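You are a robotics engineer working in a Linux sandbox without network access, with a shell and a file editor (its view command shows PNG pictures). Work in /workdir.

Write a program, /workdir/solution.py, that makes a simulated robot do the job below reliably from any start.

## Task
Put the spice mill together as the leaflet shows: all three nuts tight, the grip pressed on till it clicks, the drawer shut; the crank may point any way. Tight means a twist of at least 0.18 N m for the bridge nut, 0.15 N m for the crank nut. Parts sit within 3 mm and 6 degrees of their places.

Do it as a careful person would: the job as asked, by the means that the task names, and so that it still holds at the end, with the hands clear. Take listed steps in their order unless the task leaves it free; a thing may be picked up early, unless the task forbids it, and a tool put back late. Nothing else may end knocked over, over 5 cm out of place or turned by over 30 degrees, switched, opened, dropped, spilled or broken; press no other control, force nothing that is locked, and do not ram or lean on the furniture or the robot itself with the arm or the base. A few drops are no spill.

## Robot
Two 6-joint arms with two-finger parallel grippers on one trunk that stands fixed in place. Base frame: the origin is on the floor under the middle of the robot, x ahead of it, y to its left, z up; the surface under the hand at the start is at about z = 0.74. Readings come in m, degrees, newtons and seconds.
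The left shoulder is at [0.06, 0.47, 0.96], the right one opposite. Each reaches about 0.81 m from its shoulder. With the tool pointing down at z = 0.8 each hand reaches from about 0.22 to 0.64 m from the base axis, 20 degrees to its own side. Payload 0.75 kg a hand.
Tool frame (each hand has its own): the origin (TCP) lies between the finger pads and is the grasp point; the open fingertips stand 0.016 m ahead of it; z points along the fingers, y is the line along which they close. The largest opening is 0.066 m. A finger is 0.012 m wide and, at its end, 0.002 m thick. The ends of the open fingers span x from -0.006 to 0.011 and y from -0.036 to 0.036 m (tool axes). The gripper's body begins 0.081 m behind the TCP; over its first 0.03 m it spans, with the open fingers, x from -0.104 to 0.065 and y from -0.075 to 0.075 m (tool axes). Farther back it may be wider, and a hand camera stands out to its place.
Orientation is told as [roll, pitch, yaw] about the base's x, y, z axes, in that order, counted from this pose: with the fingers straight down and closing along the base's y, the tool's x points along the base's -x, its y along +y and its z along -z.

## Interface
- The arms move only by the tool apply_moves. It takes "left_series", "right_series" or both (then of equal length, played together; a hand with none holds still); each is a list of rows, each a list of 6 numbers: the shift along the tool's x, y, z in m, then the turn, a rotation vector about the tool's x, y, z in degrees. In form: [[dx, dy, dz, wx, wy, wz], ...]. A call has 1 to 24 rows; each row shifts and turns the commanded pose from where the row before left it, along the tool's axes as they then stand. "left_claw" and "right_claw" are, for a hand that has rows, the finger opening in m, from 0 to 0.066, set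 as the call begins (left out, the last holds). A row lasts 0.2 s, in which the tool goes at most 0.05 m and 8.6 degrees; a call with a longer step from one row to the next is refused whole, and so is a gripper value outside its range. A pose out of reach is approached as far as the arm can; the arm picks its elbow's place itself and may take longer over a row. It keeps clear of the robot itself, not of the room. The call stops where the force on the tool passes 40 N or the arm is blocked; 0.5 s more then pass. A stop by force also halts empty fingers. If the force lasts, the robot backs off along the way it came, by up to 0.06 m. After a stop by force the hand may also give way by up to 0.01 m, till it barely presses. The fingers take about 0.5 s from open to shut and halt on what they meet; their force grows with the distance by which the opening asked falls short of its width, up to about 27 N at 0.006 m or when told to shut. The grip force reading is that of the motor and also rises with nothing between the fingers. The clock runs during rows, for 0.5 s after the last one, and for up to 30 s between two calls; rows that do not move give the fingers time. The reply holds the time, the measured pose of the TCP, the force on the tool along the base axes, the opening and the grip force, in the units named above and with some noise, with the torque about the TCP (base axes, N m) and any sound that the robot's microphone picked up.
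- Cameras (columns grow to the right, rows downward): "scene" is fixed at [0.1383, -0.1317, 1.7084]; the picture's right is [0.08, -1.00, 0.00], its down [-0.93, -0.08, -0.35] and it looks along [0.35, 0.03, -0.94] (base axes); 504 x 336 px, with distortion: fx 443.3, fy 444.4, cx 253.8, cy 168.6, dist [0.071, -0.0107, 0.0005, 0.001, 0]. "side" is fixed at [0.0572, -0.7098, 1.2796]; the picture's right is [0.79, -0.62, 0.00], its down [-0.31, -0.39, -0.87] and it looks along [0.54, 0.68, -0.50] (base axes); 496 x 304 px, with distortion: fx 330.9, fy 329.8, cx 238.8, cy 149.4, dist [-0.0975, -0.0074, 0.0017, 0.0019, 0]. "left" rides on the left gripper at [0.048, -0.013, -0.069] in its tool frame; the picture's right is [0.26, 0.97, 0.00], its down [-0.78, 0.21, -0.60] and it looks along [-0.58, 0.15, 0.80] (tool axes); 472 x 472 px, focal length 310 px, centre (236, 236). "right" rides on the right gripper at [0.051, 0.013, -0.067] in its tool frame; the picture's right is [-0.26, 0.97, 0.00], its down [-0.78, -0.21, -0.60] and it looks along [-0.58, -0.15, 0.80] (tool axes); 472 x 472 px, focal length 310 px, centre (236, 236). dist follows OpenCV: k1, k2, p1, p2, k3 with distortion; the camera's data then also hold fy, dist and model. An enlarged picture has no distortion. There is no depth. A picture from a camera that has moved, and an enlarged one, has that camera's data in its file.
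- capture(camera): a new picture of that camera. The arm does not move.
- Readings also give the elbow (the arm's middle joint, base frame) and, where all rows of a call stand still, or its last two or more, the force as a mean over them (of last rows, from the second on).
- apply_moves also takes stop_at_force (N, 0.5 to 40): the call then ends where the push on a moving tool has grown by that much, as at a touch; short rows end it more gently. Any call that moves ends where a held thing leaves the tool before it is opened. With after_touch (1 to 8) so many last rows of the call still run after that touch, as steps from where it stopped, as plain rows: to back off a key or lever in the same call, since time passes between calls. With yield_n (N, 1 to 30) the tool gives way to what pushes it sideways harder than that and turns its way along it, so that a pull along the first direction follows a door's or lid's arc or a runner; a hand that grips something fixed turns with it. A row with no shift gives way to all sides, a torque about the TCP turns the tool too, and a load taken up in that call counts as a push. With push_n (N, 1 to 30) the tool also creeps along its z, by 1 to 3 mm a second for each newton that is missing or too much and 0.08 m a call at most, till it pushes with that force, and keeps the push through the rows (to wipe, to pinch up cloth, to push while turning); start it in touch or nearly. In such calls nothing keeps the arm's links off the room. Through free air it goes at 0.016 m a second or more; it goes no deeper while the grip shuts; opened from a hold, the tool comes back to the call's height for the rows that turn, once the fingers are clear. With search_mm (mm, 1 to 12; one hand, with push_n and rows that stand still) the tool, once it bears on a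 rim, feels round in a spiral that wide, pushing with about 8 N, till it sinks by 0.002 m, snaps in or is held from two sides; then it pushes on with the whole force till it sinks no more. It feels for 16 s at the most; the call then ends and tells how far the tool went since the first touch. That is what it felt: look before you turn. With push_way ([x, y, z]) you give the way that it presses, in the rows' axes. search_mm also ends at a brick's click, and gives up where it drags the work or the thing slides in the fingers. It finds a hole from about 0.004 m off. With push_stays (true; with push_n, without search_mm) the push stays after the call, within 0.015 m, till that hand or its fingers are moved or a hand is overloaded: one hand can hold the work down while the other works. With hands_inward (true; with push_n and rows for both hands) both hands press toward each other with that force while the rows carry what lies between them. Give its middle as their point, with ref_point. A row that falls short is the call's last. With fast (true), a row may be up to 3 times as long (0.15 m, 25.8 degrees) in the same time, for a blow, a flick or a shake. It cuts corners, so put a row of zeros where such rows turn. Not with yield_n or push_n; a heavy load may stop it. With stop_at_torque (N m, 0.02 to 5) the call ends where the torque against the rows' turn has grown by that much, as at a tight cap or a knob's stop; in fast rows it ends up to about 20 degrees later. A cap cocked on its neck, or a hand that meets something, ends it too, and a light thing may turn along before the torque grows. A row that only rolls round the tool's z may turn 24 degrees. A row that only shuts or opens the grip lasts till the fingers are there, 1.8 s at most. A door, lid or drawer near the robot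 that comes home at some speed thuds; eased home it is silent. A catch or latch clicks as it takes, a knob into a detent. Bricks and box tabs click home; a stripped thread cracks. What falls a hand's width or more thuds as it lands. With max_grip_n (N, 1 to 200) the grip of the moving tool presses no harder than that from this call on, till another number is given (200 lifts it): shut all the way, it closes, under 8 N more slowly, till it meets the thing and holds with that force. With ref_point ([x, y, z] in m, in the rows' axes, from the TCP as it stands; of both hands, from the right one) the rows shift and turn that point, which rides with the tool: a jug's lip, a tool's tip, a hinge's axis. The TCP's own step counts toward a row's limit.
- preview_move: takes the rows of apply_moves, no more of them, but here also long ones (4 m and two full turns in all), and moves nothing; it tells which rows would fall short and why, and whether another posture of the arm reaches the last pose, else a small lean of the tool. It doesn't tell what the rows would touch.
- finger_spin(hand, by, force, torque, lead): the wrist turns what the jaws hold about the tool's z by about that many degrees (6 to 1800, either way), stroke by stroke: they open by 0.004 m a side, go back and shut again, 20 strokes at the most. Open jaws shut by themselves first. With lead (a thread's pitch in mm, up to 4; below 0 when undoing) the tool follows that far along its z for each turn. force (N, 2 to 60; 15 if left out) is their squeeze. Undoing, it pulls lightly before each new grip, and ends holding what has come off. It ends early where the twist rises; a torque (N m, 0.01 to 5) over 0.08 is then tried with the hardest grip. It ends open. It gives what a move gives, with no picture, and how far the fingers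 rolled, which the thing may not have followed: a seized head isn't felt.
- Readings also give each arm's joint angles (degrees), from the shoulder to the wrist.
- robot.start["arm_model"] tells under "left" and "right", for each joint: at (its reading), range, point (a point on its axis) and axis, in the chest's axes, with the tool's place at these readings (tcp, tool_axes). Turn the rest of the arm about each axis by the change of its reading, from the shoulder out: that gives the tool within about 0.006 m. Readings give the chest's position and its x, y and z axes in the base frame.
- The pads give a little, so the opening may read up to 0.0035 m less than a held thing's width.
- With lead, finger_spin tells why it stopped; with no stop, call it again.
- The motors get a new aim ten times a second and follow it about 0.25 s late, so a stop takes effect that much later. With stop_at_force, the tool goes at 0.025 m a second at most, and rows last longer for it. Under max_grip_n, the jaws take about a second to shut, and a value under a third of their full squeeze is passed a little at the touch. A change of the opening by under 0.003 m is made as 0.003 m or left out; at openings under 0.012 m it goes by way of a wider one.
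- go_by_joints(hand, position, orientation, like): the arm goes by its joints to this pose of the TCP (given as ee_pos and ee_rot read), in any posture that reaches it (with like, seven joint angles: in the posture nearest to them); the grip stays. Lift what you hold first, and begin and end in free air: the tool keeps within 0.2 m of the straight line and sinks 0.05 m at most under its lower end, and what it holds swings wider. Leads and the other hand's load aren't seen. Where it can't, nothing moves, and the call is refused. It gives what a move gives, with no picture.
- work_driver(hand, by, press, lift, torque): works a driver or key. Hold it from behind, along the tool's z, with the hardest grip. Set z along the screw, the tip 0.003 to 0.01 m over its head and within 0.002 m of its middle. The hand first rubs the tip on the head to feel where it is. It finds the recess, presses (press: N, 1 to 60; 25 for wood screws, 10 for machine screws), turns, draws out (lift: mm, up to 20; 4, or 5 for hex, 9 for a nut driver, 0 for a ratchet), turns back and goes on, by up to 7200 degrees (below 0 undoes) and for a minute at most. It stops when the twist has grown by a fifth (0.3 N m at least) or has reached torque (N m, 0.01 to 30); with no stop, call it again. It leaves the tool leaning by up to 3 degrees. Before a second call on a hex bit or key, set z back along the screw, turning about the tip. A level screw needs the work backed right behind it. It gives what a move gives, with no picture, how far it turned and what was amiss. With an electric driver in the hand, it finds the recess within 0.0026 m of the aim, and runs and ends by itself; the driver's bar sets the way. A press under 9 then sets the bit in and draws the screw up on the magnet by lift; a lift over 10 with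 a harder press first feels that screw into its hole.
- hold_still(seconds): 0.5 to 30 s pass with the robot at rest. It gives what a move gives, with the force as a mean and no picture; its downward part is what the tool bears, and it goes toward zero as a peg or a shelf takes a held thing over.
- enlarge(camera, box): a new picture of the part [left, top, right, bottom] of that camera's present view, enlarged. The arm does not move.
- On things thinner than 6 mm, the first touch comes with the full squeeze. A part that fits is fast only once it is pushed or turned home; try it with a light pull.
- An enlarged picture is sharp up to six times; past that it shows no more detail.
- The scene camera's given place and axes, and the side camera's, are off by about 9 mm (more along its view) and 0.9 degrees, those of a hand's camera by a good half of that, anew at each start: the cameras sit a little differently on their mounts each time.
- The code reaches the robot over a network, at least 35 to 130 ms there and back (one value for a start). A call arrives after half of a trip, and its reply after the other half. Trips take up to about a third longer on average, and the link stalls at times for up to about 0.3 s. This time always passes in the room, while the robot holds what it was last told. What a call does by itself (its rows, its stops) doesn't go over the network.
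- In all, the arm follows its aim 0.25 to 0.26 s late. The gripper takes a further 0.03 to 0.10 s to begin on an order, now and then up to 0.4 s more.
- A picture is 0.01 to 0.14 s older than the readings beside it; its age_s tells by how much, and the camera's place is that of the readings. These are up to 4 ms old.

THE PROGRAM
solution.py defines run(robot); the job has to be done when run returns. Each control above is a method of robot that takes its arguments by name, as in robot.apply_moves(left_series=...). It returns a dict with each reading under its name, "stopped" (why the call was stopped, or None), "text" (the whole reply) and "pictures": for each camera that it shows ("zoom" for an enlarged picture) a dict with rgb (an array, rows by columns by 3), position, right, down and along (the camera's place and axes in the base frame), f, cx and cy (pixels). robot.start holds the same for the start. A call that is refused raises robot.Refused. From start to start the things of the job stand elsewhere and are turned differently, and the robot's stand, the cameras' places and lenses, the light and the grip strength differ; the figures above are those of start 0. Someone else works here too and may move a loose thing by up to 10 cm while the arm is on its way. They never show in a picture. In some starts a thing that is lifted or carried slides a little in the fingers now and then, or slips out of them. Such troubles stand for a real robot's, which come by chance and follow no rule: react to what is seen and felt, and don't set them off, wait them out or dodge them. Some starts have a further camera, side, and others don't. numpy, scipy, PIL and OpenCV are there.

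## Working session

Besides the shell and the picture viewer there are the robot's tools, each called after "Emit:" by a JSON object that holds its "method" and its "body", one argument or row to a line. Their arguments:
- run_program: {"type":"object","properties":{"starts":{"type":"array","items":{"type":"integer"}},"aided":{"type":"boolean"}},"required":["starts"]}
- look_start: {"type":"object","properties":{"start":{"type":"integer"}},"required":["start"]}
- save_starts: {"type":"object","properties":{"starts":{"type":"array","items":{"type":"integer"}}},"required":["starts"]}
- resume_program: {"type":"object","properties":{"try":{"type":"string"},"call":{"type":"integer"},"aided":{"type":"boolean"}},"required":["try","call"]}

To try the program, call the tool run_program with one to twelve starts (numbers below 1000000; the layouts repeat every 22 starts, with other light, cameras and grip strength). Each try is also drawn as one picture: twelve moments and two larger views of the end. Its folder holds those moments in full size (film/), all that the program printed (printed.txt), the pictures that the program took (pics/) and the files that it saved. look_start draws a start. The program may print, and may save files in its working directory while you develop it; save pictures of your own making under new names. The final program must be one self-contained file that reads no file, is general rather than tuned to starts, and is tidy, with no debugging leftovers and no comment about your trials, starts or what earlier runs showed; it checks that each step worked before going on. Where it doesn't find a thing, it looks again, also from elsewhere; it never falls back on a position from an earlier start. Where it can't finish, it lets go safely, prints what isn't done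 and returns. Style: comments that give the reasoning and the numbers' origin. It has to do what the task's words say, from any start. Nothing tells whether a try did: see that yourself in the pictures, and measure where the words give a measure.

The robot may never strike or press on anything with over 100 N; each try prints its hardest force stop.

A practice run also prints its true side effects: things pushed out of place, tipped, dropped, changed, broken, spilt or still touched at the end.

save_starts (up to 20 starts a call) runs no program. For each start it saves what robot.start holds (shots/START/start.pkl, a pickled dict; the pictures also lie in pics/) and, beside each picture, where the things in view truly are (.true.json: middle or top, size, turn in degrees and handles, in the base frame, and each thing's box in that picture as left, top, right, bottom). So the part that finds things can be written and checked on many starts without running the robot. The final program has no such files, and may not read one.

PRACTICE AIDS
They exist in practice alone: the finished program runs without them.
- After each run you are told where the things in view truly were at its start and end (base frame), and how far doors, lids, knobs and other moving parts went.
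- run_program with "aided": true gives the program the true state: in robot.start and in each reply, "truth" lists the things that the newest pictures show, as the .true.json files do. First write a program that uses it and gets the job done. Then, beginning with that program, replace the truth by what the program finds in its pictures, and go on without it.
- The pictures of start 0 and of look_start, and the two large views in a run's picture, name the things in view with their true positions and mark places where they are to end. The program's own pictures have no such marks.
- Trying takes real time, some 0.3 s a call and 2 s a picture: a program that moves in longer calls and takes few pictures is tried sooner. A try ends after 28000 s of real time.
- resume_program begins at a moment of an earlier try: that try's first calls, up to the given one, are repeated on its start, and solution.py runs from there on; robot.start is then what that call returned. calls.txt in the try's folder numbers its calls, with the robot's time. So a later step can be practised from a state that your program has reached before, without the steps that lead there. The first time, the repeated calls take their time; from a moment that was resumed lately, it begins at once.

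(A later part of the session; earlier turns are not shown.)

Emit:
{"method": "run_program", "body": {
  "starts": [7,16,4,14],
  "aided": true
}}

```text
start 7: the program ran to its end; ended at 2107 s after 1502 calls; force stops 1, the hardest at 40 N; side effects: none; picture: runs/037_start7/film.png
truly, at the start (base frame, m): spice drawer middle [0.34, 0.215, 0.756], turned -114.0 degrees; burr spindle middle [0.464, 0.175, 0.805], turned -62.0 degrees; ring burr middle [0.612, 0.211, 0.753], turned -141.0 degrees; copper hopper middle [0.409, 0.334, 0.757], turned 35.0 degrees; mill bridge middle [0.354, 0.094, 0.747], turned -125.0 degrees; mill crank middle [0.463, -0.111, 0.752], turned -61.0 degrees; bridge nut middle [0.516, -0.204, 0.748], turned 15.0 degrees; bridge nut middle [0.323, -0.095, 0.748], turned 31.0 degrees; crank nut middle [0.326, -0.146, 0.749], turned -9.0 degrees; crank grip middle [0.372, -0.243, 0.752], turned -90.0 degrees; spindle block middle [0.464, 0.175, 0.749], turned -62.0 degrees
truly, at the end (base frame, m): spice drawer middle [0.521, 0.03, 0.764], turned -90.0 degrees; burr spindle middle [0.537, 0.03, 0.846], turned -67.0 degrees; ring burr middle [0.537, 0.03, 0.811], turned 176.0 degrees; copper hopper middle [0.536, 0.031, 0.832], turned -49.0 degrees; mill bridge middle [0.536, 0.031, 0.856], turned 90.0 degrees; mill crank middle [0.463, -0.111, 0.752], turned -61.0 degrees; bridge nut middle [0.537, -0.018, 0.872], turned 109.0 degrees; bridge nut middle [0.537, 0.078, 0.869], turned -117.0 degrees; crank nut middle [0.326, -0.146, 0.749], turned -9.0 degrees; crank grip middle [0.372, -0.243, 0.752], turned -90.0 degrees; drip dish middle [0.337, 0.59, 0.748], turned -90.0 degrees; steel infuser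 middle [0.447, 0.56, 0.763], turned -90.0 degrees; small oak shelf middle [0.439, 0.71, 0.747], turned -90.0 degrees; cacao vial middle [0.527, -0.67, 0.784], turned -69.0 degrees; tank lid middle [0.322, 0.77, 0.753], turned -90.0 degrees
stopped': 'stopped in row 8 (right hand): the torque grew by the amount asked; the commanded pose is now the measured one', 'stopped in row 8 (right
    stroke -37.0 [ 0.2  0.1 -0.2] [-0.02 -0.16 -0.02] 24.5
   see 1460 mill 0.77 n145 d [ 0.07 -0.14  0.85 -0.1   0.02 -0.05]
   see 1460 nut 0.90 n94 d [-0.01 -0.24  0.01  0.1  -0.04 -0.  ]
  HEIGHT nut 3 2.88 0.9 [-0.01 -0.24  2.88] True 37 0.0
Trying to tighten the second bridge nut: the nut did not go down.
   see 1465 mill 0.78 n133 d [ 0.23  0.04  1.05  0.01  0.01 -0.01]
    sink [-0.19  0.71  8.04 -0.17  0.02  0.04] 0 [-4.8 -3.5  0. ]
    sink [ 0.85  1.47  3.05  0.07 -0.19 -0.06] 1.0 [-1.4 -1.2  0.6]
    sink [-0.79  0.25 -8.42 -0.15  0.35  0.14] 0 [ 1.5  1.7 -1.2]
   ! 1472 {'stopped': 'stopped in row 8 (right hand): the torque grew by the amount asked; the commanded pose is now the measured one', 'stopped in row 8 (right
    stroke -39.0 [-4.1 -3.7  0. ] [-0.03 -0.03  0.  ] 24.6
   see 1478 mill 0.79 n150 d [ 0.05  0.33  0.73  0.08 -0.07  0.03]
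   see 1478 nut 0.86 n94 d [ 0.06 -0.29  0.23  0.01  0.   -0.  ]
  HEIGHT nut 0 2.77 0.86 [ 0.06 -0.29  2.99] True 39 0
   ! 1479 {'stopped': 'stopped in row 8 (right hand): the torque grew by the amount asked; the commanded pose is now the measured one', 'stopped in row 8 (right
    stroke -39.0 [-2.5 -1.6  0. ] [-0.01 -0.12  0.03] 24.5
   see 1489 mill 0.81 n151 d [ 0.18  0.38  0.62  0.08 -0.1   0.04]
   see 1489 nut 0.82 n94 d [ 0.09 -0.28  0.05  0.01 -0.04 -0.  ]
  HEIGHT nut 1 2.88 0.82 [ 0.09 -0.28  2.94] True 39 0.0
   ! 1490 {'stopped': 'stopped in row 7 (right hand): the torque grew by the amount asked; the commanded pose is now the measured one', 'stopped in row 7 (right
    stroke -36.0 [-0.7  0.4 -4.1] [-0.06 -0.15 -0.14] 24.5
   see 1494 mill 0.77 n144 d [ 0.34 -0.04  0.82 -0.1   0.02 -0.05]
   see 1494 nut 0.90 n96 d [-0.   -0.33  0.08  0.08 -0.06 -0.  ]
  HEIGHT nut 2 2.84 0.9 [-0.   -0.33  2.92] True 36 0.0
   ! 1495 {'stopped': 'stopped in row 8 (right hand): the torque grew by the amount asked; the commanded pose is now the measured one', 'stopped in row 8 (right
    stroke -36.0 [-1.4 -1.7  0.2] [-0.07 -0.14 -0.1 ] 24.5
   see 1498 mill 0.78 n155 d [ 0.28  0.44  1.06  0.11 -0.09  0.07]
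   see 1498 nut 0.91 n95 d [ 0.08 -0.27  0.19  0.    0.02  0.  ]
  HEIGHT nut 3 2.82 0.91 [ 0.08 -0.27  3.  ] True 36 0.0
Trying to tighten the second bridge nut: the nut did not go down.
GAVE UP tighten the second bridge nut
END t 2106.7 calls 1502 wall 2621

start 16: the program ran to its end; ended at 1518 s after 1205 calls; force stops 1, the hardest at 40 N; side effects: none; picture: runs/037_start16/film.png
truly, at the start (base frame, m): spice drawer middle [0.392, -0.102, 0.756], turned 46.0 degrees; burr spindle middle [0.624, 0.225, 0.805], turned -71.0 degrees; ring burr middle [0.429, 0.21, 0.753], turned -149.0 degrees; copper hopper middle [0.396, 0.306, 0.757], turned -83.0 degrees; mill bridge middle [0.582, -0.13, 0.747], turned 59.0 degrees; mill crank middle [0.496, -0.291, 0.752], turned -116.0 degrees; bridge nut middle [0.334, 0.127, 0.748], turned -143.0 degrees; bridge nut middle [0.5, -0.137, 0.748], turned -68.0 degrees; crank nut middle [0.571, -0.289, 0.749], turned 66.0 degrees; crank grip middle [0.651, -0.144, 0.752], turned 167.0 degrees
truly, at the end (base frame, m): spice drawer middle [0.52, 0.03, 0.764], turned -91.0 degrees; burr spindle middle [0.537, 0.03, 0.845], turned -83.0 degrees; ring burr middle [0.536, 0.03, 0.811], turned 104.0 degrees; copper hopper middle [0.536, 0.031, 0.831], turned -153.0 degrees; mill bridge middle [0.537, 0.029, 0.855], turned 89.0 degrees; mill crank middle [0.496, -0.291, 0.752], turned -116.0 degrees; bridge nut middle [0.322, -0.021, 0.748], turned 102.0 degrees; bridge nut middle [0.5, -0.137, 0.748], turned -68.0 degrees; crank nut middle [0.571, -0.289, 0.749], turned 66.0 degrees; crank grip middle [0.651, -0.144, 0.752], turned 167.0 degrees; drip dish middle [0.337, 0.59, 0.748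], turned -90.0 degrees; steel infuser middle [0.447, 0.56, 0.763], turned -90.0 degrees; small oak shelf middle [0.439, 0.71, 0.747], turned -90.0 degrees; tank lid middle [0.322, 0.77, 0.753], turned -90.0 degrees; cacao vial middle [0.527, -0.67, 0.784], turned -69.0 degrees; water tank middle [0.577, 0.64, 0.791], turned -90.0 degrees
   0.08  0.21 -0.02] [-2.8  4.2 -1.3]
   see 1152 mill 0.76 n62 d [ 0.55 -0.46  1.48 -0.11 -0.62 -0.11]
   see 1153 nut 0.73 n383 d [-0.66 -0.04 -0.45  0.18 -0.02  0.67]
    sink [1.23 0.35 1.57 0.15 0.57 0.19] 0 [ 3.4 -2.4 -0.1]
    sink [ 0.37  0.97 -6.62  0.39  0.1  -0.29] 0 [ 4.4 -4.7  1.8]
    sink [ 1.26  0.96 10.98 -0.15 -0.46  0.52] 1.7 [ 0.5 -0.8 -1.6]
    sink [ 0.44  0.   13.68 -0.16 -0.26  0.24] 7.4 [-2.3  3.5 -1.1]
    sink [ 0.44 -0.1  13.88 -0.26 -0.27  0.2 ] 10.6 [-2.3  1.5 -0.2]
    sink [ 0.64 -0.61  9.08 -0.35 -0.27 -0.05] 8.8 [ 1.9 -1.7  1.4]
    sink [ 0.94 -0.92  8.88 -0.43 -0.38 -0.08] 11.6 [ 1.4 -1.   0.8]
    sink [ 1.37  0.94  3.98 -0.06 -0.35  0.14] 9.7 [-1.   0.4  0.9]
    sink [ 1.57  0.84  3.78 -0.05 -0.45  0.03] 12.5 [-2.1  1.6  9.3]
    wiggle [ 1.57  0.93  3.58  0.07 -0.64 -0.14] 12.3 [-5.7  5.4  0.8]
    sink [ 1.67  0.93  3.48  0.08 -0.73 -0.14] 15.2 [-2.   1.1  9.3]
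  LEFT nut 8 3.5 [ 1.67  0.93  3.48  0.08 -0.73 -0.14]
    pull [-0.6  -0.18  2.8  -0.02  0.2   0.21] [-2.7  3.3  0.2]
    pull [-1.35 -1.91 14.2  -0.2   0.08  0.28] [-2.8  3.3 -1.1]
   see 1173 mill 0.85 n49 d [ 0.99  0.28 -1.17  0.12 -0.06  0.07]
   see 1174 nut 0.75 n396 d [-1.71 -0.15 -0.18  0.12  1.38  1.11]
    sink [-1.9  -1.99 -0.74  0.17  0.53 -0.08] 0 [ 4.2 -3.9 -1. ]
    sink [ 0.2  -0.69 17.06 -0.25 -0.1  -0.05] 0.8 [-4.2  4.4 -0.9]
    sink [-0.7  -1.09 15.77 -0.06 -0.09 -0.18] 2.5 [-1.7  1.3 -0.1]
    sink [-0.5  -1.3  15.16 -0.15 -0.09 -0.22] 4.9 [ 1.4 -0.6  0.2]
    sink [-0.57  0.45  9.77  0.12 -0.07  0.06] 2.5 [-2.6  3.  -1. ]
    sink [-0.08 -0.34  7.16 -0.09  0.21  0.1 ] 2.9 [-2.2  2.3  0.1]
    sink [-0.48 -0.84  5.36 -0.08  0.21 -0.11] 4.1 [-0.3  0.   6.3]
    wiggle [-0.38 -0.85  5.26  0.02  0.02 -0.18] 4.0 [-2.8  2.   3.8]
    sink [-0.28 -0.85  5.16 -0.06 -0.08 -0.32] 6.9 [-2.9 -0.1 11.1]
  LEFT nut 8 5.2 [-0.28 -0.85  5.16 -0.06 -0.08 -0.32]
    pull [-0.3  0.1  0.2 -0.   0.  -0. ] [ 2.1 -1.9 -0.4]
    pull [-0.68  3.78  7.21  0.61  0.84  0.37] [-2.8  3.4 -1.6]
Trying to run the first bridge nut down: the nut did not go into its place.
GAVE UP run the first bridge nut down
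   see 1197 nut 0.78 n388 d [-0.08  0.15 -0.45 -0.14 -0.17 -0.43]
    sink [-0.18  2.56  9.74  0.39  0.16 -0.01] 0 [-1.7  3.2  0.5]
    sink [ 1.74 -0.98  6.91 -0.33 -0.19  0.08] 1.2 [-0.5  1.   1.4]
    sink [ 1.05  0.41  3.02  0.07 -0.09  0.11] 1.3 [-0.3  1.4 -0.4]
    sink [ 0.03 -0.29  0.82  0.06 -0.09  0.1 ] 2.6 [0.3 2.5 1.9]
END t 1518.4 calls 1205 wall 1919

start 4: the program ran to its end; ended at 1708 s after 1286 calls; force stops 4, the hardest at 40 N; side effects: none; picture: runs/037_start4/film.png
truly, at the start (base frame, m): spice drawer middle [0.524, -0.171, 0.756], turned 22.0 degrees; burr spindle middle [0.697, 0.129, 0.805], turned -90.0 degrees; ring burr middle [0.487, 0.367, 0.753], turned -27.0 degrees; copper hopper middle [0.543, 0.259, 0.757], turned -71.0 degrees; mill bridge middle [0.638, -0.199, 0.747], turned -85.0 degrees; mill crank middle [0.469, 0.136, 0.752], turned 64.0 degrees; bridge nut middle [0.492, -0.322, 0.748], turned 177.0 degrees; bridge nut middle [0.559, -0.314, 0.748], turned 114.0 degrees; crank nut middle [0.44, -0.237, 0.749], turned 49.0 degrees; crank grip middle [0.397, -0.133, 0.752], turned 170.0 degrees; spindle block middle [0.697, 0.129, 0.749], turned -90.0 degrees
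truly, at the end (base frame, m): spice drawer middle [0.569, -0.02, 0.764], turned -89.0 degrees; burr spindle middle [0.587, -0.02, 0.846], turned -91.0 degrees; ring burr middle [0.587, -0.02, 0.811], turned 28.0 degrees; copper hopper middle [0.586, -0.021, 0.832], turned -175.0 degrees; mill bridge middle [0.587, -0.019, 0.857], turned -89.0 degrees; mill crank middle [0.469, 0.136, 0.752], turned 64.0 degrees; bridge nut middle [0.59, -0.119, 0.753], turned 96.0 degrees; bridge nut middle [0.587, 0.028, 0.869], turned 6.0 degrees; crank nut middle [0.44, -0.237, 0.749], turned 49.0 degrees; crank grip middle [0.397, -0.133, 0.752], turned 170.0 degrees; drip dish middle [0.387, 0.54, 0.748], turned -90.0 degrees; tank lid middle [0.372, 0.72, 0.753], turned -90.0 degrees; steel infuser middle [0.497, 0.51, 0.763], turned -90.0 degrees; small oak shelf middle [0.489, 0.66, 0.747], turned -90.0 degrees
   12.9   -74.56   65.72   74.56]
   ! 1252 {'right hand out of reach, approached as far as the arm can': 'row 3 (row 3: joint 3 at its end (1 is at the shoulder); short by 0.031 m and 1.0 degre
survey nut 0.16 [ 121.71 -474.61   12.9   -76.75   64.14   76.75]
   ! 1254 {'right hand out of reach, approached as far as the arm can': 'row 2 (row 2: joint 3 at its end (1 is at the shoulder); short by 0.012 m and 0.0 degre
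survey nut 0.12 [ 134.32 -475.24   12.9   -77.84   63.32   77.84]
   ! 1256 {'right hand out of reach, approached as far as the arm can': 'row 2 (row 2: joint 3 at its end (1 is at the shoulder); short by 0.017 m and 2.0 degre
survey nut 0.16 [  86.38 -467.9     0.      0.      0.     -0.09]
   ! 1258 {'right hand out of reach, approached as far as the arm can': 'row 3 (row 3: joint 3 at its end (1 is at the shoulder); short by 0.035 m and 3.0 degre
Trying to tighten the second bridge nut: the nut was not found.
   ! 1259 {'right hand out of reach, approached as far as the arm can': 'row 2 (row 2: joint 3 at its end (1 is at the shoulder); short by 0.029 m and 3.0 degre
   ! 1260 {'right hand out of reach, approached as far as the arm can': 'row 2 (row 2: joint 3 at its end (1 is at the shoulder); short by 0.024 m and 2.0 degre
survey nut 0.88 [  -4.87 -100.74   12.9    -5.93   89.86    5.93]
   ! 1280 {'right hand out of reach, approached as far as the arm can': 'row 3 (row 3: joint 3 at its end (1 is at the shoulder); short by 0.022 m and 2.0 degre
inspect nut 0.81 [ -0.57 -97.22  12.9   -5.07  89.9    5.07]
CARRY nut right 1.6 0.6 [-11.69   0.     3.75   0.    60.     0.  ] [-236.24   18.49    9.93  -71.68   41.38  102.37]
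   ! 1282 {'right hand out of reach, approached as far as the arm can': 'row 3 (row 3: joint 3 at its end (1 is at the shoulder); short by 0.035 m and 4.0 degre
   ! 1283 {'right hand out of reach, approached as far as the arm can': 'row 1 (row 1: joint 3 at its end (1 is at the shoulder); short by 0.01 m and 1.0 degree
   see 1284 nut 0.00 n0 d [0. 0. 0. 0. 0. 0.]
Trying to tighten the second bridge nut: the nut is not where it was.
   ! 1285 {'right hand out of reach, approached as far as the arm can': 'row 3 (row 3: joint 3 at its end (1 is at the shoulder); short by 0.037 m and 3.0 degre
GAVE UP tighten the second bridge nut
   ! 1286 {'right hand out of reach, approached as far as the arm can': 'row 2 (row 2: joint 3 at its end (1 is at the shoulder); short by 0.012 m and 1.0 degre
END t 1708.4 calls 1286 wall 2125

start 14: the program ran to its end; ended at 2282 s after 1715 calls; force stops 0; side effects: none; picture: runs/037_start14/film.png
truly, at the start (base frame, m): spice drawer middle [0.322, 0.294, 0.756], turned 159.0 degrees; burr spindle middle [0.455, 0.295, 0.805], turned -62.0 degrees; ring burr middle [0.619, 0.24, 0.753], turned 31.0 degrees; copper hopper middle [0.467, 0.441, 0.757], turned -157.0 degrees; mill bridge middle [0.571, -0.136, 0.747], turned -84.0 degrees; mill crank middle [0.257, 0.047, 0.752], turned -172.0 degrees; bridge nut middle [0.407, -0.201, 0.748], turned 82.0 degrees; bridge nut middle [0.48, -0.243, 0.748], turned -51.0 degrees; crank nut middle [0.287, -0.211, 0.749], turned 50.0 degrees; crank grip middle [0.628, 0.01, 0.752], turned -34.0 degrees; spindle block middle [0.455, 0.295, 0.749], turned -62.0 degrees
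truly, at the end (base frame, m): spice drawer middle [0.471, 0.08, 0.764], turned -90.0 degrees; burr spindle middle [0.323, -0.047, 0.748], turned -31.0 degrees; ring burr middle [0.619, 0.24, 0.753], turned 31.0 degrees; copper hopper middle [0.467, 0.441, 0.757], turned -157.0 degrees; mill bridge middle [0.571, -0.136, 0.747], turned -84.0 degrees; mill crank middle [0.257, 0.047, 0.752], turned -172.0 degrees; bridge nut middle [0.407, -0.201, 0.748], turned 82.0 degrees; bridge nut middle [0.48, -0.243, 0.748], turned -51.0 degrees; crank nut middle [0.287, -0.211, 0.749], turned 50.0 degrees; crank grip middle [0.628, 0.01, 0.752], turned -34.0 degrees; steel infuser middle [0.397, 0.61, 0.763], turned -90.0 degrees; cacao vial middle [0.477, -0.62, 0.784], turned -69.0 degrees; drip dish middle [0.287, 0.64, 0.748], turned -90.0 degrees; drip nozzle middle [0.521, 0.61, 0.768], turned -90.0 degrees; water tank middle [0.527, 0.69, 0.791], turned -90.0 degrees; small oak shelf middle [0.389, 0.76, 0.747], turned -90.0 degrees
0.8 -0.3 -0.3]
    sink [ 0.11 -0.8   6.28 -0.25  0.07 -0.28] 2.0 [-0.9 -0.5 -0.3]
    sink [ 0.57  1.05  3.44  0.26 -0.11  0.3 ] 3.2 [-1.3  0.2  0.1]
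    sink [ 0.65  1.44  1.07  0.59 -0.34  0.25] 4.7 [1.  0.9 3.4]
CARRY spindle right 0.0 0.0 [-8.56  0.   29.22  0.   72.    0.  ] [-188.57 -165.82   13.24  -49.47   85.68   45.01]
   see 1645 spindle 0.48 n217 d [-0.18 -0.6  -0.05  0.02  0.    0.24]
   see 1647 spindle 0.46 n222 d [ 0.   -0.22  0.47 -0.08  0.05  0.03]
before [-1.03 -0.3  -0.27 -0.14  0.28 -0.01]
width 9.1 [-0.78 -1.3  -0.92 -0.16  0.05  0.02]
   see 1666 spindle 0.47 n211 d [ 0.22  0.37  0.56  0.41 -0.08  0.02]
   see 1669 spindle 0.50 n209 d [ 0.    0.04 -0.11  0.06  0.2  -0.04]
    sink [ 1.96  2.42 28.37  0.65 -0.51 -0.15] 1.1 [-0.5 -0.9  0.4]
    sink [ 0.4   0.21 24.38 -0.1  -0.06  0.28] 1.1 [-0.6 -0.5  0.2]
    sink [ 0.32 -0.35 20.71 -0.19  0.05 -0.32] 1.4 [ 0.2 -0.2  0.4]
    sink [-0.33  1.67 17.32  0.34  0.09  0.31] 2.0 [0.  0.7 0.4]
    sink [ 0.94 -0.17 13.56  0.07 -0.3  -0.23] 2.3 [-0.2 -0.4  0. ]
    sink [-1.16 -0.73  8.65 -0.04  0.24  0.26] 1.4 [-0.7 -1.6 -0.4]
    sink [-1.52 -2.74  3.24 -0.72  0.34 -0.2 ] 0 [-0.2 -1.7 -0.2]
    sink [-0.15 -0.52  1.16 -0.17  0.02  0.36] 1.7 [-0.1 -5.4  4. ]
CARRY spindle right 0.0 0.0 [-8.56  0.   29.22  0.   72.    0.  ] [-188.57 -165.82   13.24  -49.47   85.68   45.01]
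   see 1683 spindle 0.46 n217 d [ 0.68  0.65  0.2   0.2  -0.11  0.43]
   see 1685 spindle 0.45 n230 d [-0.85 -0.93  0.73 -0.09  0.06 -0.01]
before [-0.07 -0.51 -0.29  0.07  0.02 -0.11]
width 9.1 [-0.19 -0.4  -0.67 -0.01  0.08 -0.1 ]
   see 1698 spindle 0.49 n210 d [ 0.16  0.29  0.02  0.95 -0.37 -0.13]
   see 1701 spindle 0.50 n212 d [-0.02 -0.02  0.04  0.15  0.24 -0.04]
    sink [ 1.15  2.67 28.13  0.74 -0.27 -0.06] 0.6 [-0.2 -2.2 -0.1]
    sink [-0.45  1.69 25.27  0.08 -0.01  0.14] 1.8 [-1.2 -2.  -0.6]
    sink [-0.4   1.49 22.9   0.14  0.07  0.25] 3.4 [-0.3 -1.6 -1.5]
    sink [ 0.2   1.44 20.32  0.03  0.1  -0.06] 4.8 [0.1 0.2 0.9]
    sink [ 1.9  -0.15 16.11 -0.   -0.52 -0.15] 4.6 [ 0.  -0.3  0.3]
    sink [-0.39 -1.66 10.32 -0.47  0.06 -0.17] 2.8 [-0.5 -0.5 -0.8]
    sink [-1.08  0.1   6.46  0.02  0.24  0.28] 3.0 [-0.5 -0.3 -0.7]
    sink [ 0.31  0.68  3.35  0.2  -0.17 -0.22] 3.9 [0.1 1.  1.1]
    sink [ 0.09  0.67  1.18  0.23 -0.17  0.27] 5.5 [1.  0.2 2.4]
Trying to stand the spindle in the body: no way was found to bring the spindle to the mill.
GAVE UP stand the spindle in the body
END t 2281.5 calls 1715 wall 2721
```

```bash
cd /workdir; for s in 7 16 4 14; do echo "######## $s"; grep -E "====|Trying|GAVE|PLAN|CARRY|SHOVE|inspect|SEATED|SHUT|CHECK|Traceback|  ! " runs/037_start$s/printed.txt | grep -v "torque grew" | cut -c1-200 | head -70; done
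```

```text
######## 7
==== STEP 0 find the mill and its parts call 0 t 0
CHECKPOINT 0 call 87 t 86.2 wall 101
==== STEP 1 put the drawer in call 87 t 86.2
PLAN drawer left 0.2 1.7 [-19.56   0.    26.86] 10 [-52.   0.   9.   0.   3.   0.]
CHECKPOINT 1 call 161 t 172.7 wall 221
==== STEP 2 shut the drawer call 161 t 172.7
  SHUT 0.2735044670704596 0.87 [ 2.55 -0.34  0.14 -0.02 -0.25  0.14]
CHECKPOINT 2 call 188 t 205.5 wall 264
==== STEP 3 stand the spindle in the body call 188 t 205.5
PLAN spindle left 0.0 0.5 [-3.08  0.   58.46] 20 [  0.    0.   59.5   0.    0.  -50. ]
  SEATED spindle 0.8 93 [-1.04  0.99  0.07  0.86  0.97 -0.  ]
CHECKPOINT 3 call 235 t 260.6 wall 336
==== STEP 4 put the ring burr on call 235 t 260.6
PLAN ring left 0.1 0.9 [-4.5   0.   28.79] 30 [  0.   0.  67.   0.   0. -70.]
  SEATED ring 0.72 105 [-0.31  0.76  0.24 -0.28 -0.25  0.  ]
CHECKPOINT 4 call 291 t 328.4 wall 419
==== STEP 5 put the hopper on call 291 t 328.4
PLAN hopper left 0.7 1.0 [ -1.74 -33.98  38.56] 17 [   0.     0.    75.5   -0.    -0.  -110. ]
  SEATED hopper 0.76 222 [-0.08 -0.38 -0.46  0.26  0.12 -0.  ]
CHECKPOINT 5 call 357 t 403.9 wall 522
==== STEP 6 put the bridge on call 357 t 403.9
PLAN bridge left 0.6 1.2 [-5.54  0.   19.09] 38 [  0.    0.  109.5  -0.   -0.  -90. ]
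  SEATED bridge 0.91 149 [-0.83  1.1   1.06  0.34 -0.3   0.53]
CHECKPOINT 6 call 448 t 521.6 wall 707
==== STEP 7 run the first bridge nut down call 448 t 521.6
PLAN nut left 0.0 0.8 [-4.5   0.   18.79] 30 [  0.    48.   122.     0.     0.     8.87]
Trying to run the first bridge nut down: the nut did not go into its place.
Trying to run the first bridge nut down: the nut did not go into its place.
PLAN nut left 0.0 1.0 [-3.08  0.   19.46] 20 [  0.    48.   122.     0.     0.     8.87]
   ! 642 {'stopped': 'stopped in row 1 (left hand): the held thing left the tool; the commanded pose is now the measured one', 'stopped in row 1 (left hand)': 
Trying to run the first bridge nut down: the nut slipped out of the fingers.
inspect nut 0.71 [-219.28  -46.03    0.      0.      0.      0.51]
PLAN nut left 0.0 1.0 [-3.08  0.   19.46] 20 [  0.    48.   122.     0.     0.     8.87]
Trying to run the first bridge nut down: the nut did not go into its place.
Trying to run the first bridge nut down: the nut did not go into its place.
PLAN nut left 0.0 1.0 [-3.08  0.   19.46] 20 [  0.    48.   122.     0.     0.     8.87]
   ! 865 {'stopped': 'stopped in row 3 (left hand): the force on the tool passed its limit at 40 N (the readings are from after the stop); the commanded pose i
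Trying to run the first bridge nut down: the nut did not go into its place.
Trying to run the first bridge nut down: the nut did not go into its place.
PLAN nut left 0.0 1.0 [-3.08  0.   19.46] 20 [  0.    48.   122.     0.     0.     8.87]
CHECKPOINT 7 call 1134 t 1470.4 wall 1873
==== STEP 8 tighten the second bridge nut call 1134 t 1470.4
PLAN nut right 0.5 0.9 [-5.54  0.   18.09] 38 [  0.   -48.   122.     0.     0.    97.95]
Trying to tighten the second bridge nut: the nut did not go down.
Trying to tighten the second bridge nut: the nut did not go down.
Trying to tighten the second bridge nut: the nut did not go down.
Trying to tighten the second bridge nut: the nut did not go down.
Trying to tighten the second bridge nut: the nut did not go down.
Trying to tighten the second bridge nut: the nut did not go down.
Trying to tighten the second bridge nut: the nut did not go down.
Trying to tighten the second bridge nut: the nut did not go down.
GAVE UP tighten the second bridge nut
######## 16
==== STEP 0 find the mill and its parts call 0 t 0
CHECKPOINT 0 call 95 t 91.8 wall 105
==== STEP 1 put the drawer in call 95 t 91.8
PLAN drawer right 0.6 1.1 [-23.54   0.    25.09] 38 [-52.   0.   9.   0.   3.   0.]
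CHECKPOINT 1 call 149 t 167.7 wall 199
==== STEP 2 shut the drawer call 149 t 167.7
  SHUT -0.6253354074600921 0.82 [-0.32  0.38  0.26 -0.14  0.25 -1.25]
CHECKPOINT 2 call 177 t 209.1 wall 249
==== STEP 3 stand the spindle in the body call 177 t 209.1
PLAN spindle left 0.0 0.1 [-4.5   0.   57.79] 30 [  0.    0.   59.5   0.    0.  -30. ]
  SEATED spindle 0.77 99 [-0.18 -0.19  0.77  0.01 -0.07 -0.  ]
CHECKPOINT 3 call 218 t 258.9 wall 314
==== STEP 4 put the ring burr on call 218 t 258.9
PLAN ring left 0.5 0.9 [-4.5   0.   28.79] 30 [  0.   0.  67.   0.   0. -70.]
  SEATED ring 0.71 103 [-0.46  0.38  0.08 -0.2  -0.25  0.  ]
CHECKPOINT 4 call 282 t 329.3 wall 407
==== STEP 5 put the hopper on call 282 t 329.3
PLAN hopper left 0.7 1.1 [ -1.74 -33.98  38.56] 17 [   0.     0.    75.5   -0.    -0.  -110. ]
  SEATED hopper 0.81 212 [-0.9   0.27 -0.21  0.11 -0.01 -0.  ]
CHECKPOINT 5 call 336 t 390.7 wall 479
==== STEP 6 put the bridge on call 336 t 390.7
PLAN bridge right 0.6 1.7 [-34.36   0.    18.36] 45 [  0.    0.  109.5   0.    0.   90. ]
  SEATED bridge 0.78 123 [-0.16 -0.94  0.44  0.05 -0.27 -0.56]
CHECKPOINT 6 call 406 t 478.2 wall 611
==== STEP 7 run the first bridge nut down call 406 t 478.2
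PLAN nut left 0.5 0.8 [-4.5   0.   18.79] 30 [  0.    48.   122.     0.     0.     8.57]
Trying to run the first bridge nut down: the nut did not go into its place.
Trying to run the first bridge nut down: the nut did not go into its place.
PLAN nut left 0.0 1.0 [-3.08  0.   19.46] 20 [  0.    48.   122.     0.     0.     8.57]
Trying to run the first bridge nut down: the nut did not go into its place.
Trying to run the first bridge nut down: the nut did not go into its place.
PLAN nut left 0.0 1.0 [-3.08  0.   19.46] 20 [  0.    48.   122.     0.     0.     8.57]
Trying to run the first bridge nut down: the nut did not go into its place.
   ! 953 {'stopped': 'stopped in row 12 (left hand): the force on the tool passed its limit at 40 N (the readings are from after the stop); the commanded pose 
Trying to run the first bridge nut down: the nut did not go into its place.
PLAN nut left 0.0 1.0 [-3.08  0.   19.46] 20 [  0.    48.   122.     0.     0.     8.57]
Trying to run the first bridge nut down: the nut did not go into its place.
Trying to run the first bridge nut down: the nut did not go into its place.
GAVE UP run the first bridge nut down
######## 4
==== STEP 0 find the mill and its parts call 0 t 0
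CHECKPOINT 0 call 100 t 90.7 wall 100
==== STEP 1 put the drawer in call 100 t 90.7
PLAN drawer right 0.5 0.9 [-22.5    0.    25.79] 30 [-52.   0.   9.   0.   3.   0.]
CHECKPOINT 1 call 153 t 156.9 wall 183
==== STEP 2 shut the drawer call 153 t 156.9
  SHUT -0.40237495729610373 0.82 [-0.45 -0.57 -0.11 -0.1   0.15  0.74]
CHECKPOINT 2 call 180 t 188.2 wall 221
==== STEP 3 stand the spindle in the body call 180 t 188.2
SHOVE bridge right 0.0 [  67.02 -249.37   21.5   -25.61  153.12    5.68] [-16.97  16.97   0.  ] [  47.7  -168.49    0.      0.      0.     87.78]
inspect bridge 0.81 [  48.54 -167.96    0.      0.      0.     90.71]
PLAN spindle left 0.5 0.5 [-6.36  0.   56.36] 45 [  0.    0.   59.5   0.    0.  -30. ]
  SEATED spindle 0.76 94 [-0.56  0.4   0.29  0.52  0.59  0.  ]
CHECKPOINT 3 call 293 t 338.9 wall 413
==== STEP 4 put the ring burr on call 293 t 338.9
PLAN ring left 0.6 1.6 [-7.09  0.   26.54] 52 [  0.   0.  67.   0.   0. -70.]
  SEATED ring 0.76 84 [-0.06  0.1  -0.14 -1.12 -0.5   0.  ]
CHECKPOINT 4 call 363 t 428.0 wall 514
==== STEP 5 put the hopper on call 363 t 428.0
PLAN hopper left 0.9 0.7 [ -6.16 -33.51  36.65] 40 [  0.    0.   75.5   0.    0.  -70. ]
  SEATED hopper 0.26 178 [ -1.6    0.7  -11.22   2.79   0.97   0.01]
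CHECKPOINT 5 call 431 t 518.3 wall 655
==== STEP 6 put the bridge on call 431 t 518.3
PLAN bridge right 1.5 0.7 [-55.94   0.    17.92] 36 [-265.  -25.    0.    0.    0.  100.] right 1.7 1.8 [-21.09   0.    17.54] 52 [  0.    0.  109.5   0.    0.   90. ]
CARRY bridge right 1.5 0.7 [-55.94   0.    17.92   0.   144.     0.  ] [-265.  -25.    0.    0.    0.  100.]
  SEATED bridge 0.83 126 [-0.34 -0.61  0.24  0.31  0.19 -0.05]
CHECKPOINT 6 call 526 t 638.0 wall 817
==== STEP 7 run the first bridge nut down call 526 t 638.0
PLAN nut right 0.1 0.0 [-3.08  0.   19.46] 20 [-265.   25.    0.    0.    0.   60.] left 0.6 1.4 [-6.36  0.   17.36] 45 [  0.    48.   122.     0.     0.     1.97]
CARRY nut right 0.1 0.0 [ -3.08   0.    19.46   0.   160.     0.  ] [-265.   25.    0.    0.    0.   60.]
   ! 644 {'stopped': 'stopped in row 2 (left hand): the force on the tool passed its limit at 40 N (the readings are from after the stop); the commanded pose i
Trying to run the first bridge nut down: the nut did not go into its place.
   ! 741 {'left hand out of reach, approached as far as the arm can': 'row 1 (row 1: the arm is stretched; short by 0.004 m and 0.0 degrees)'}
Trying to run the first bridge nut down: the nut did not go into its place.
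PLAN nut left 0.6 1.4 [-6.36  0.   17.36] 45 [  0.    48.   122.     0.     0.     1.97]
   ! 875 {'stopped': 'stopped in row 9 (left hand): the held thing left the tool; the commanded pose is now the measured one', 'stopped in row 9 (left hand)': 
   ! 951 {'stopped': 'stopped in row 1 (left hand): the held thing left the tool; the commanded pose is now the measured one', 'stopped in row 1 (left hand)': 
CHECKPOINT 7 call 960 t 1368.0 wall 1677
==== STEP 8 tighten the second bridge nut call 960 t 1368.0
PLAN nut right 0.5 1.4 [-4.5   0.   18.79] 30 [  0.   -48.   122.     0.     0.    79.83]
   ! 1012 {'stopped': 'stopped in row 22 (right hand): the force on the tool passed its limit at 40 N (the readings are from after the stop); the commanded pose
   ! 1025 {'stopped': 'stopped in row 3 (right hand): the force on the tool passed its limit at 40 N (the readings are from after the stop); the commanded pose 
   ! 1046 {'stopped': 'stopped in row 3 (right hand): the force on the tool passed its limit at 40 N (the readings are from after the stop); the commanded pose 
Trying to tighten the second bridge nut: the nut did not go into its place.
   ! 1127 {'right hand out of reach, approached as far as the arm can': 'row 10 (row 10: the arm is stretched; short by 0.003 m and 0.0 degrees)'}
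   ! 1140 {'right hand out of reach, approached as far as the arm can': 'row 2 (row 2: the arm is stretched; short by 0.005 m and 0.0 degrees)'}
Trying to tighten the second bridge nut: the nut did not go into its place.
   ! 1145 {'stopped': 'stopped in row 1 (right hand): the held thing left the tool; the commanded pose is now the measured one', 'heard': 'thud', 'stopped in ro
Trying to tighten the second bridge nut: the nut slipped out of the fingers.
   ! 1147 {'stopped': 'stopped in row 22 (right hand): the arm was blocked; the commanded pose is now the measured one', 'stopped in row 22 (right hand)': 'the 
Trying to take a hand away: the right arm was stopped on its way: stopped in row 22 (right hand): the arm was blocked; the commanded pose is now the measured one.
   ! 1148 {'right hand out of reach, approached as far as the arm can': 'row 1 (row 1: joint 3, 5 at its end (1 is at the shoulder); short by 0.005 m and 0.0 de
   ! 1168 {'right hand out of reach, approached as far as the arm can': 'row 6 (row 6: joint 3 at its end (1 is at the shoulder); short by 0.023 m and 2.0 degre
inspect nut 0.07 [ 196.2  -108.98    4.52    5.14   43.8   -12.71]
Trying to tighten the second bridge nut: the nut is not where it seemed to be.
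   ! 1170 {'right hand out of reach, approached as far as the arm can': 'row 2 (row 2: joint 3 at its end (1 is at the shoulder); short by 0.028 m and 2.0 degre
   ! 1171 {'right hand out of reach, approached as far as the arm can': 'row 2 (row 2: joint 3 at its end (1 is at the shoulder); short by 0.019 m and 2.0 degre
   ! 1191 {'right hand out of reach, approached as far as the arm can': 'row 2 (row 2: joint 3, 5 at its end (1 is at the shoulder); short by 0.018 m and 1.0 de
inspect nut 0.0 None
Trying to tighten the second bridge nut: the nut is not where it seemed to be.
   ! 1193 {'right hand out of reach, approached as far as the arm can': 'row 2 (row 2: joint 3, 5 at its end (1 is at the shoulder); short by 0.016 m and 1.0 de
   ! 1194 {'right hand out of reach, approached as far as the arm can': 'row 1 (row 1: joint 3, 5 at its end (1 is at the shoulder); short by 0.007 m and 1.0 de
   ! 1214 {'right hand out of reach, approached as far as the arm can': 'row 3 (row 3: joint 3 at its end (1 is at the shoulder); short by 0.039 m and 4.0 degre
inspect nut 0.09 [ 231.71 -121.32    4.52   -0.75   44.      1.87]
Trying to tighten the second bridge nut: the nut is not where it seemed to be.
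   ! 1216 {'right hand out of reach, approached as far as the arm can': 'row 2 (row 2: joint 3 at its end (1 is at the shoulder); short by 0.026 m and 2.0 degre
   ! 1217 {'right hand out of reach, approached as far as the arm can': 'row 2 (row 2: joint 3 at its end (1 is at the shoulder); short by 0.021 m and 2.0 degre
   ! 1248 {'right hand out of reach, approached as far as the arm can': 'row 5 (row 5: joint 3 at its end (1 is at the shoulder); short by 0.022 m and 4.0 degre
   ! 1250 {'right hand out of reach, approached as far as the arm can': 'row 4 (row 4: joint 3 at its end (1 is at the shoulder); short by 0.036 m and 2.0 degre
   ! 1252 {'right hand out of reach, approached as far as the arm can': 'row 3 (row 3: joint 3 at its end (1 is at the shoulder); short by 0.031 m and 1.0 degre
######## 14
==== STEP 0 find the mill and its parts call 0 t 0
CHECKPOINT 0 call 89 t 88.5 wall 93
==== STEP 1 put the drawer in call 89 t 88.5
PLAN drawer left 0.5 0.3 [-21.08   0.    26.46] 20 [-52.   0.   9.   0.   3.   0.]
CHECKPOINT 1 call 144 t 155.3 wall 178
==== STEP 2 shut the drawer call 144 t 155.3
  SHUT -0.4286308134569339 0.77 [ 2.    0.28  0.41 -0.01 -0.2  -0.06]
CHECKPOINT 2 call 170 t 185.6 wall 213
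==== STEP 3 stand the spindle in the body call 170 t 185.6
PLAN spindle left 0.4 0.4 [-4.5   0.   87.79] 30 [  0.    0.   59.5   0.    0.  -40. ]
SHOVE grip left 0.4 [143.77 -21.23 104.24  43.88 130.99 -15.84] [-19.   -32.91   0.  ] [ 140.21  -84.88    7.74   91.84   28.16 -119.26]
Trying to stand the spindle in the body: the grip is not where it was.
SHOVE grip left 0.4 [143.78 -21.23 104.24  43.88 130.99 -15.83] [-19.   -32.91   0.  ] [ 140.22  -84.91    7.74   91.97   28.   -119.43]
Trying to stand the spindle in the body: the grip is not where it was.
inspect spindle 0.55 [-146.5  -159.53   13.24  -66.32   77.48   60.35]
CARRY spindle right 0.1 0.0 [-8.95  0.   31.06  0.   84.    0.  ] [-188.57 -165.82   13.24  -49.47   85.68   45.01]
CARRY spindle right 0.0 0.0 [-8.56  0.   29.22  0.   72.    0.  ] [-188.57 -165.82   13.24  -49.47   85.68   45.01]
CARRY spindle right 0.0 0.0 [-8.56  0.   29.22  0.   72.    0.  ] [-188.57 -165.82   13.24  -49.47   85.68   45.01]
CARRY spindle right 0.0 0.0 [-8.56  0.   29.22  0.   72.    0.  ] [-188.57 -165.82   13.24  -49.47   85.68   45.01]
CARRY spindle right 0.0 0.0 [-8.56  0.   29.22  0.   72.    0.  ] [-188.57 -165.82   13.24  -49.47   85.68   45.01]
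CARRY spindle right 0.0 0.0 [-8.56  0.   29.22  0.   72.    0.  ] [-188.57 -165.82   13.24  -49.47   85.68   45.01]
CARRY spindle right 0.0 0.0 [-8.56  0.   29.22  0.   72.    0.  ] [-188.57 -165.82   13.24  -49.47   85.68   45.01]
CARRY spindle right 0.0 0.0 [-8.56  0.   29.22  0.   72.    0.  ] [-188.57 -165.82   13.24  -49.47   85.68   45.01]
Trying to stand the spindle in the body: no way was found to bring the spindle to the mill.
CARRY spindle right 0.0 0.0 [-8.56  0.   29.22  0.   72.    0.  ] [-188.57 -165.82   13.24  -49.47   85.68   45.01]
CARRY spindle right 0.0 0.0 [-8.56  0.   29.22  0.   72.    0.  ] [-188.57 -165.82   13.24  -49.47   85.68   45.01]
CARRY spindle right 0.0 0.0 [-8.56  0.   29.22  0.   72.    0.  ] [-188.57 -165.82   13.24  -49.47   85.68   45.01]
CARRY spindle right 0.0 0.0 [-8.56  0.   29.22  0.   72.    0.  ] [-188.57 -165.82   13.24  -49.47   85.68   45.01]
CARRY spindle right 0.0 0.0 [-8.56  0.   29.22  0.   72.    0.  ] [-188.57 -165.82   13.24  -49.47   85.68   45.01]
CARRY spindle right 0.0 0.0 [-8.56  0.   29.22  0.   72.    0.  ] [-188.57 -165.82   13.24  -49.47   85.68   45.01]
CARRY spindle right 0.0 0.0 [-8.56  0.   29.22  0.   72.    0.  ] [-188.57 -165.82   13.24  -49.47   85.68   45.01]
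CARRY spindle right 0.0 0.0 [-8.56  0.   29.22  0.   72.    0.  ] [-188.57 -165.82   13.24  -49.47   85.68   45.01]
Trying to stand the spindle in the body: no way was found to bring the spindle to the mill.
CARRY spindle right 0.0 0.0 [-8.56  0.   29.22  0.   72.    0.  ] [-188.57 -165.82   13.24  -49.47   85.68   45.01]
CARRY spindle right 0.0 0.0 [-8.56  0.   29.22  0.   72.    0.  ] [-188.57 -165.82   13.24  -49.47   85.68   45.01]
CARRY spindle right 0.0 0.0 [-8.56  0.   29.22  0.   72.    0.  ] [-188.57 -165.82   13.24  -49.47   85.68   45.01]
CARRY spindle right 0.0 0.0 [-8.56  0.   29.22  0.   72.    0.  ] [-188.57 -165.82   13.24  -49.47   85.68   45.01]
CARRY spindle right 0.0 0.0 [-8.56  0.   29.22  0.   72.    0.  ] [-188.57 -165.82   13.24  -49.47   85.68   45.01]
CARRY spindle right 0.0 0.0 [-8.56  0.   29.22  0.   72.    0.  ] [-188.57 -165.82   13.24  -49.47   85.68   45.01]
CARRY spindle right 0.0 0.0 [-8.56  0.   29.22  0.   72.    0.  ] [-188.57 -165.82   13.24  -49.47   85.68   45.01]
CARRY spindle right 0.0 0.0 [-8.56  0.   29.22  0.   72.    0.  ] [-188.57 -165.82   13.24  -49.47   85.68   45.01]
Trying to stand the spindle in the body: no way was found to bring the spindle to the mill.
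CARRY spindle right 0.0 0.0 [-8.56  0.   29.22  0.   72.    0.  ] [-188.57 -165.82   13.24  -49.47   85.68   45.01]
CARRY spindle right 0.0 0.0 [-8.56  0.   29.22  0.   72.    0.  ] [-188.57 -165.82   13.24  -49.47   85.68   45.01]
CARRY spindle right 0.0 0.0 [-8.56  0.   29.22  0.   72.    0.  ] [-188.57 -165.82   13.24  -49.47   85.68   45.01]
CARRY spindle right 0.0 0.0 [-8.56  0.   29.22  0.   72.    0.  ] [-188.57 -165.82   13.24  -49.47   85.68   45.01]
CARRY spindle right 0.0 0.0 [-8.56  0.   29.22  0.   72.    0.  ] [-188.57 -165.82   13.24  -49.47   85.68   45.01]
CARRY spindle right 0.0 0.0 [-8.56  0.   29.22  0.   72.    0.  ] [-188.57 -165.82   13.24  -49.47   85.68   45.01]
CARRY spindle right 0.0 0.0 [-8.56  0.   29.22  0.   72.    0.  ] [-188.57 -165.82   13.24  -49.47   85.68   45.01]
CARRY spindle right 0.0 0.0 [-8.56  0.   29.22  0.   72.    0.  ] [-188.57 -165.82   13.24  -49.47   85.68   45.01]
Trying to stand the spindle in the body: no way was found to bring the spindle to the mill.
CARRY spindle right 0.0 0.0 [-8.56  0.   29.22  0.   72.    0.  ] [-188.57 -165.82   13.24  -49.47   85.68   45.01]
CARRY spindle right 0.0 0.0 [-8.56  0.   29.22  0.   72.    0.  ] [-188.57 -165.82   13.24  -49.47   85.68   45.01]
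   ! 1424 {'stopped': 'stopped in row 3 (right hand): the held thing left the tool; the commanded pose is now the measured one', 'stopped in row 3 (right hand)'
Trying to stand the spindle in the body: the spindle slipped out of the fingers.
inspect spindle 0.55 [-125.34 -185.85   13.24  -71.54   74.33   65.1 ]
CARRY spindle right 0.1 0.0 [-8.95  0.   31.06  0.   84.    0.  ] [-188.57 -165.82   13.24  -49.47   85.68   45.01]
CARRY spindle right 0.0 0.0 [-8.56  0.   29.22  0.   72.    0.  ] [-188.57 -165.82   13.24  -49.47   85.68   45.01]
CARRY spindle right 0.0 0.0 [-8.56  0.   29.22  0.   72.    0.  ] [-188.57 -165.82   13.24  -49.47   85.68   45.01]
CARRY spindle right 0.0 0.0 [-8.56  0.   29.22  0.   72.    0.  ] [-188.57 -165.82   13.24  -49.47   85.68   45.01]
CARRY spindle right 0.0 0.0 [-8.56  0.   29.22  0.   72.    0.  ] [-188.57 -165.82   13.24  -49.47   85.68   45.01]
CARRY spindle right 0.0 0.0 [-8.56  0.   29.22  0.   72.    0.  ] [-188.57 -165.82   13.24  -49.47   85.68   45.01]
CARRY spindle right 0.0 0.0 [-8.56  0.   29.22  0.   72.    0.  ] [-188.57 -165.82   13.24  -49.47   85.68   45.01]
CARRY spindle right 0.0 0.0 [-8.56  0.   29.22  0.   72.    0.  ] [-188.57 -165.82   13.24  -49.47   85.68   45.01]
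Trying to stand the spindle in the body: no way was found to bring the spindle to the mill.
GAVE UP stand the spindle in the body
```

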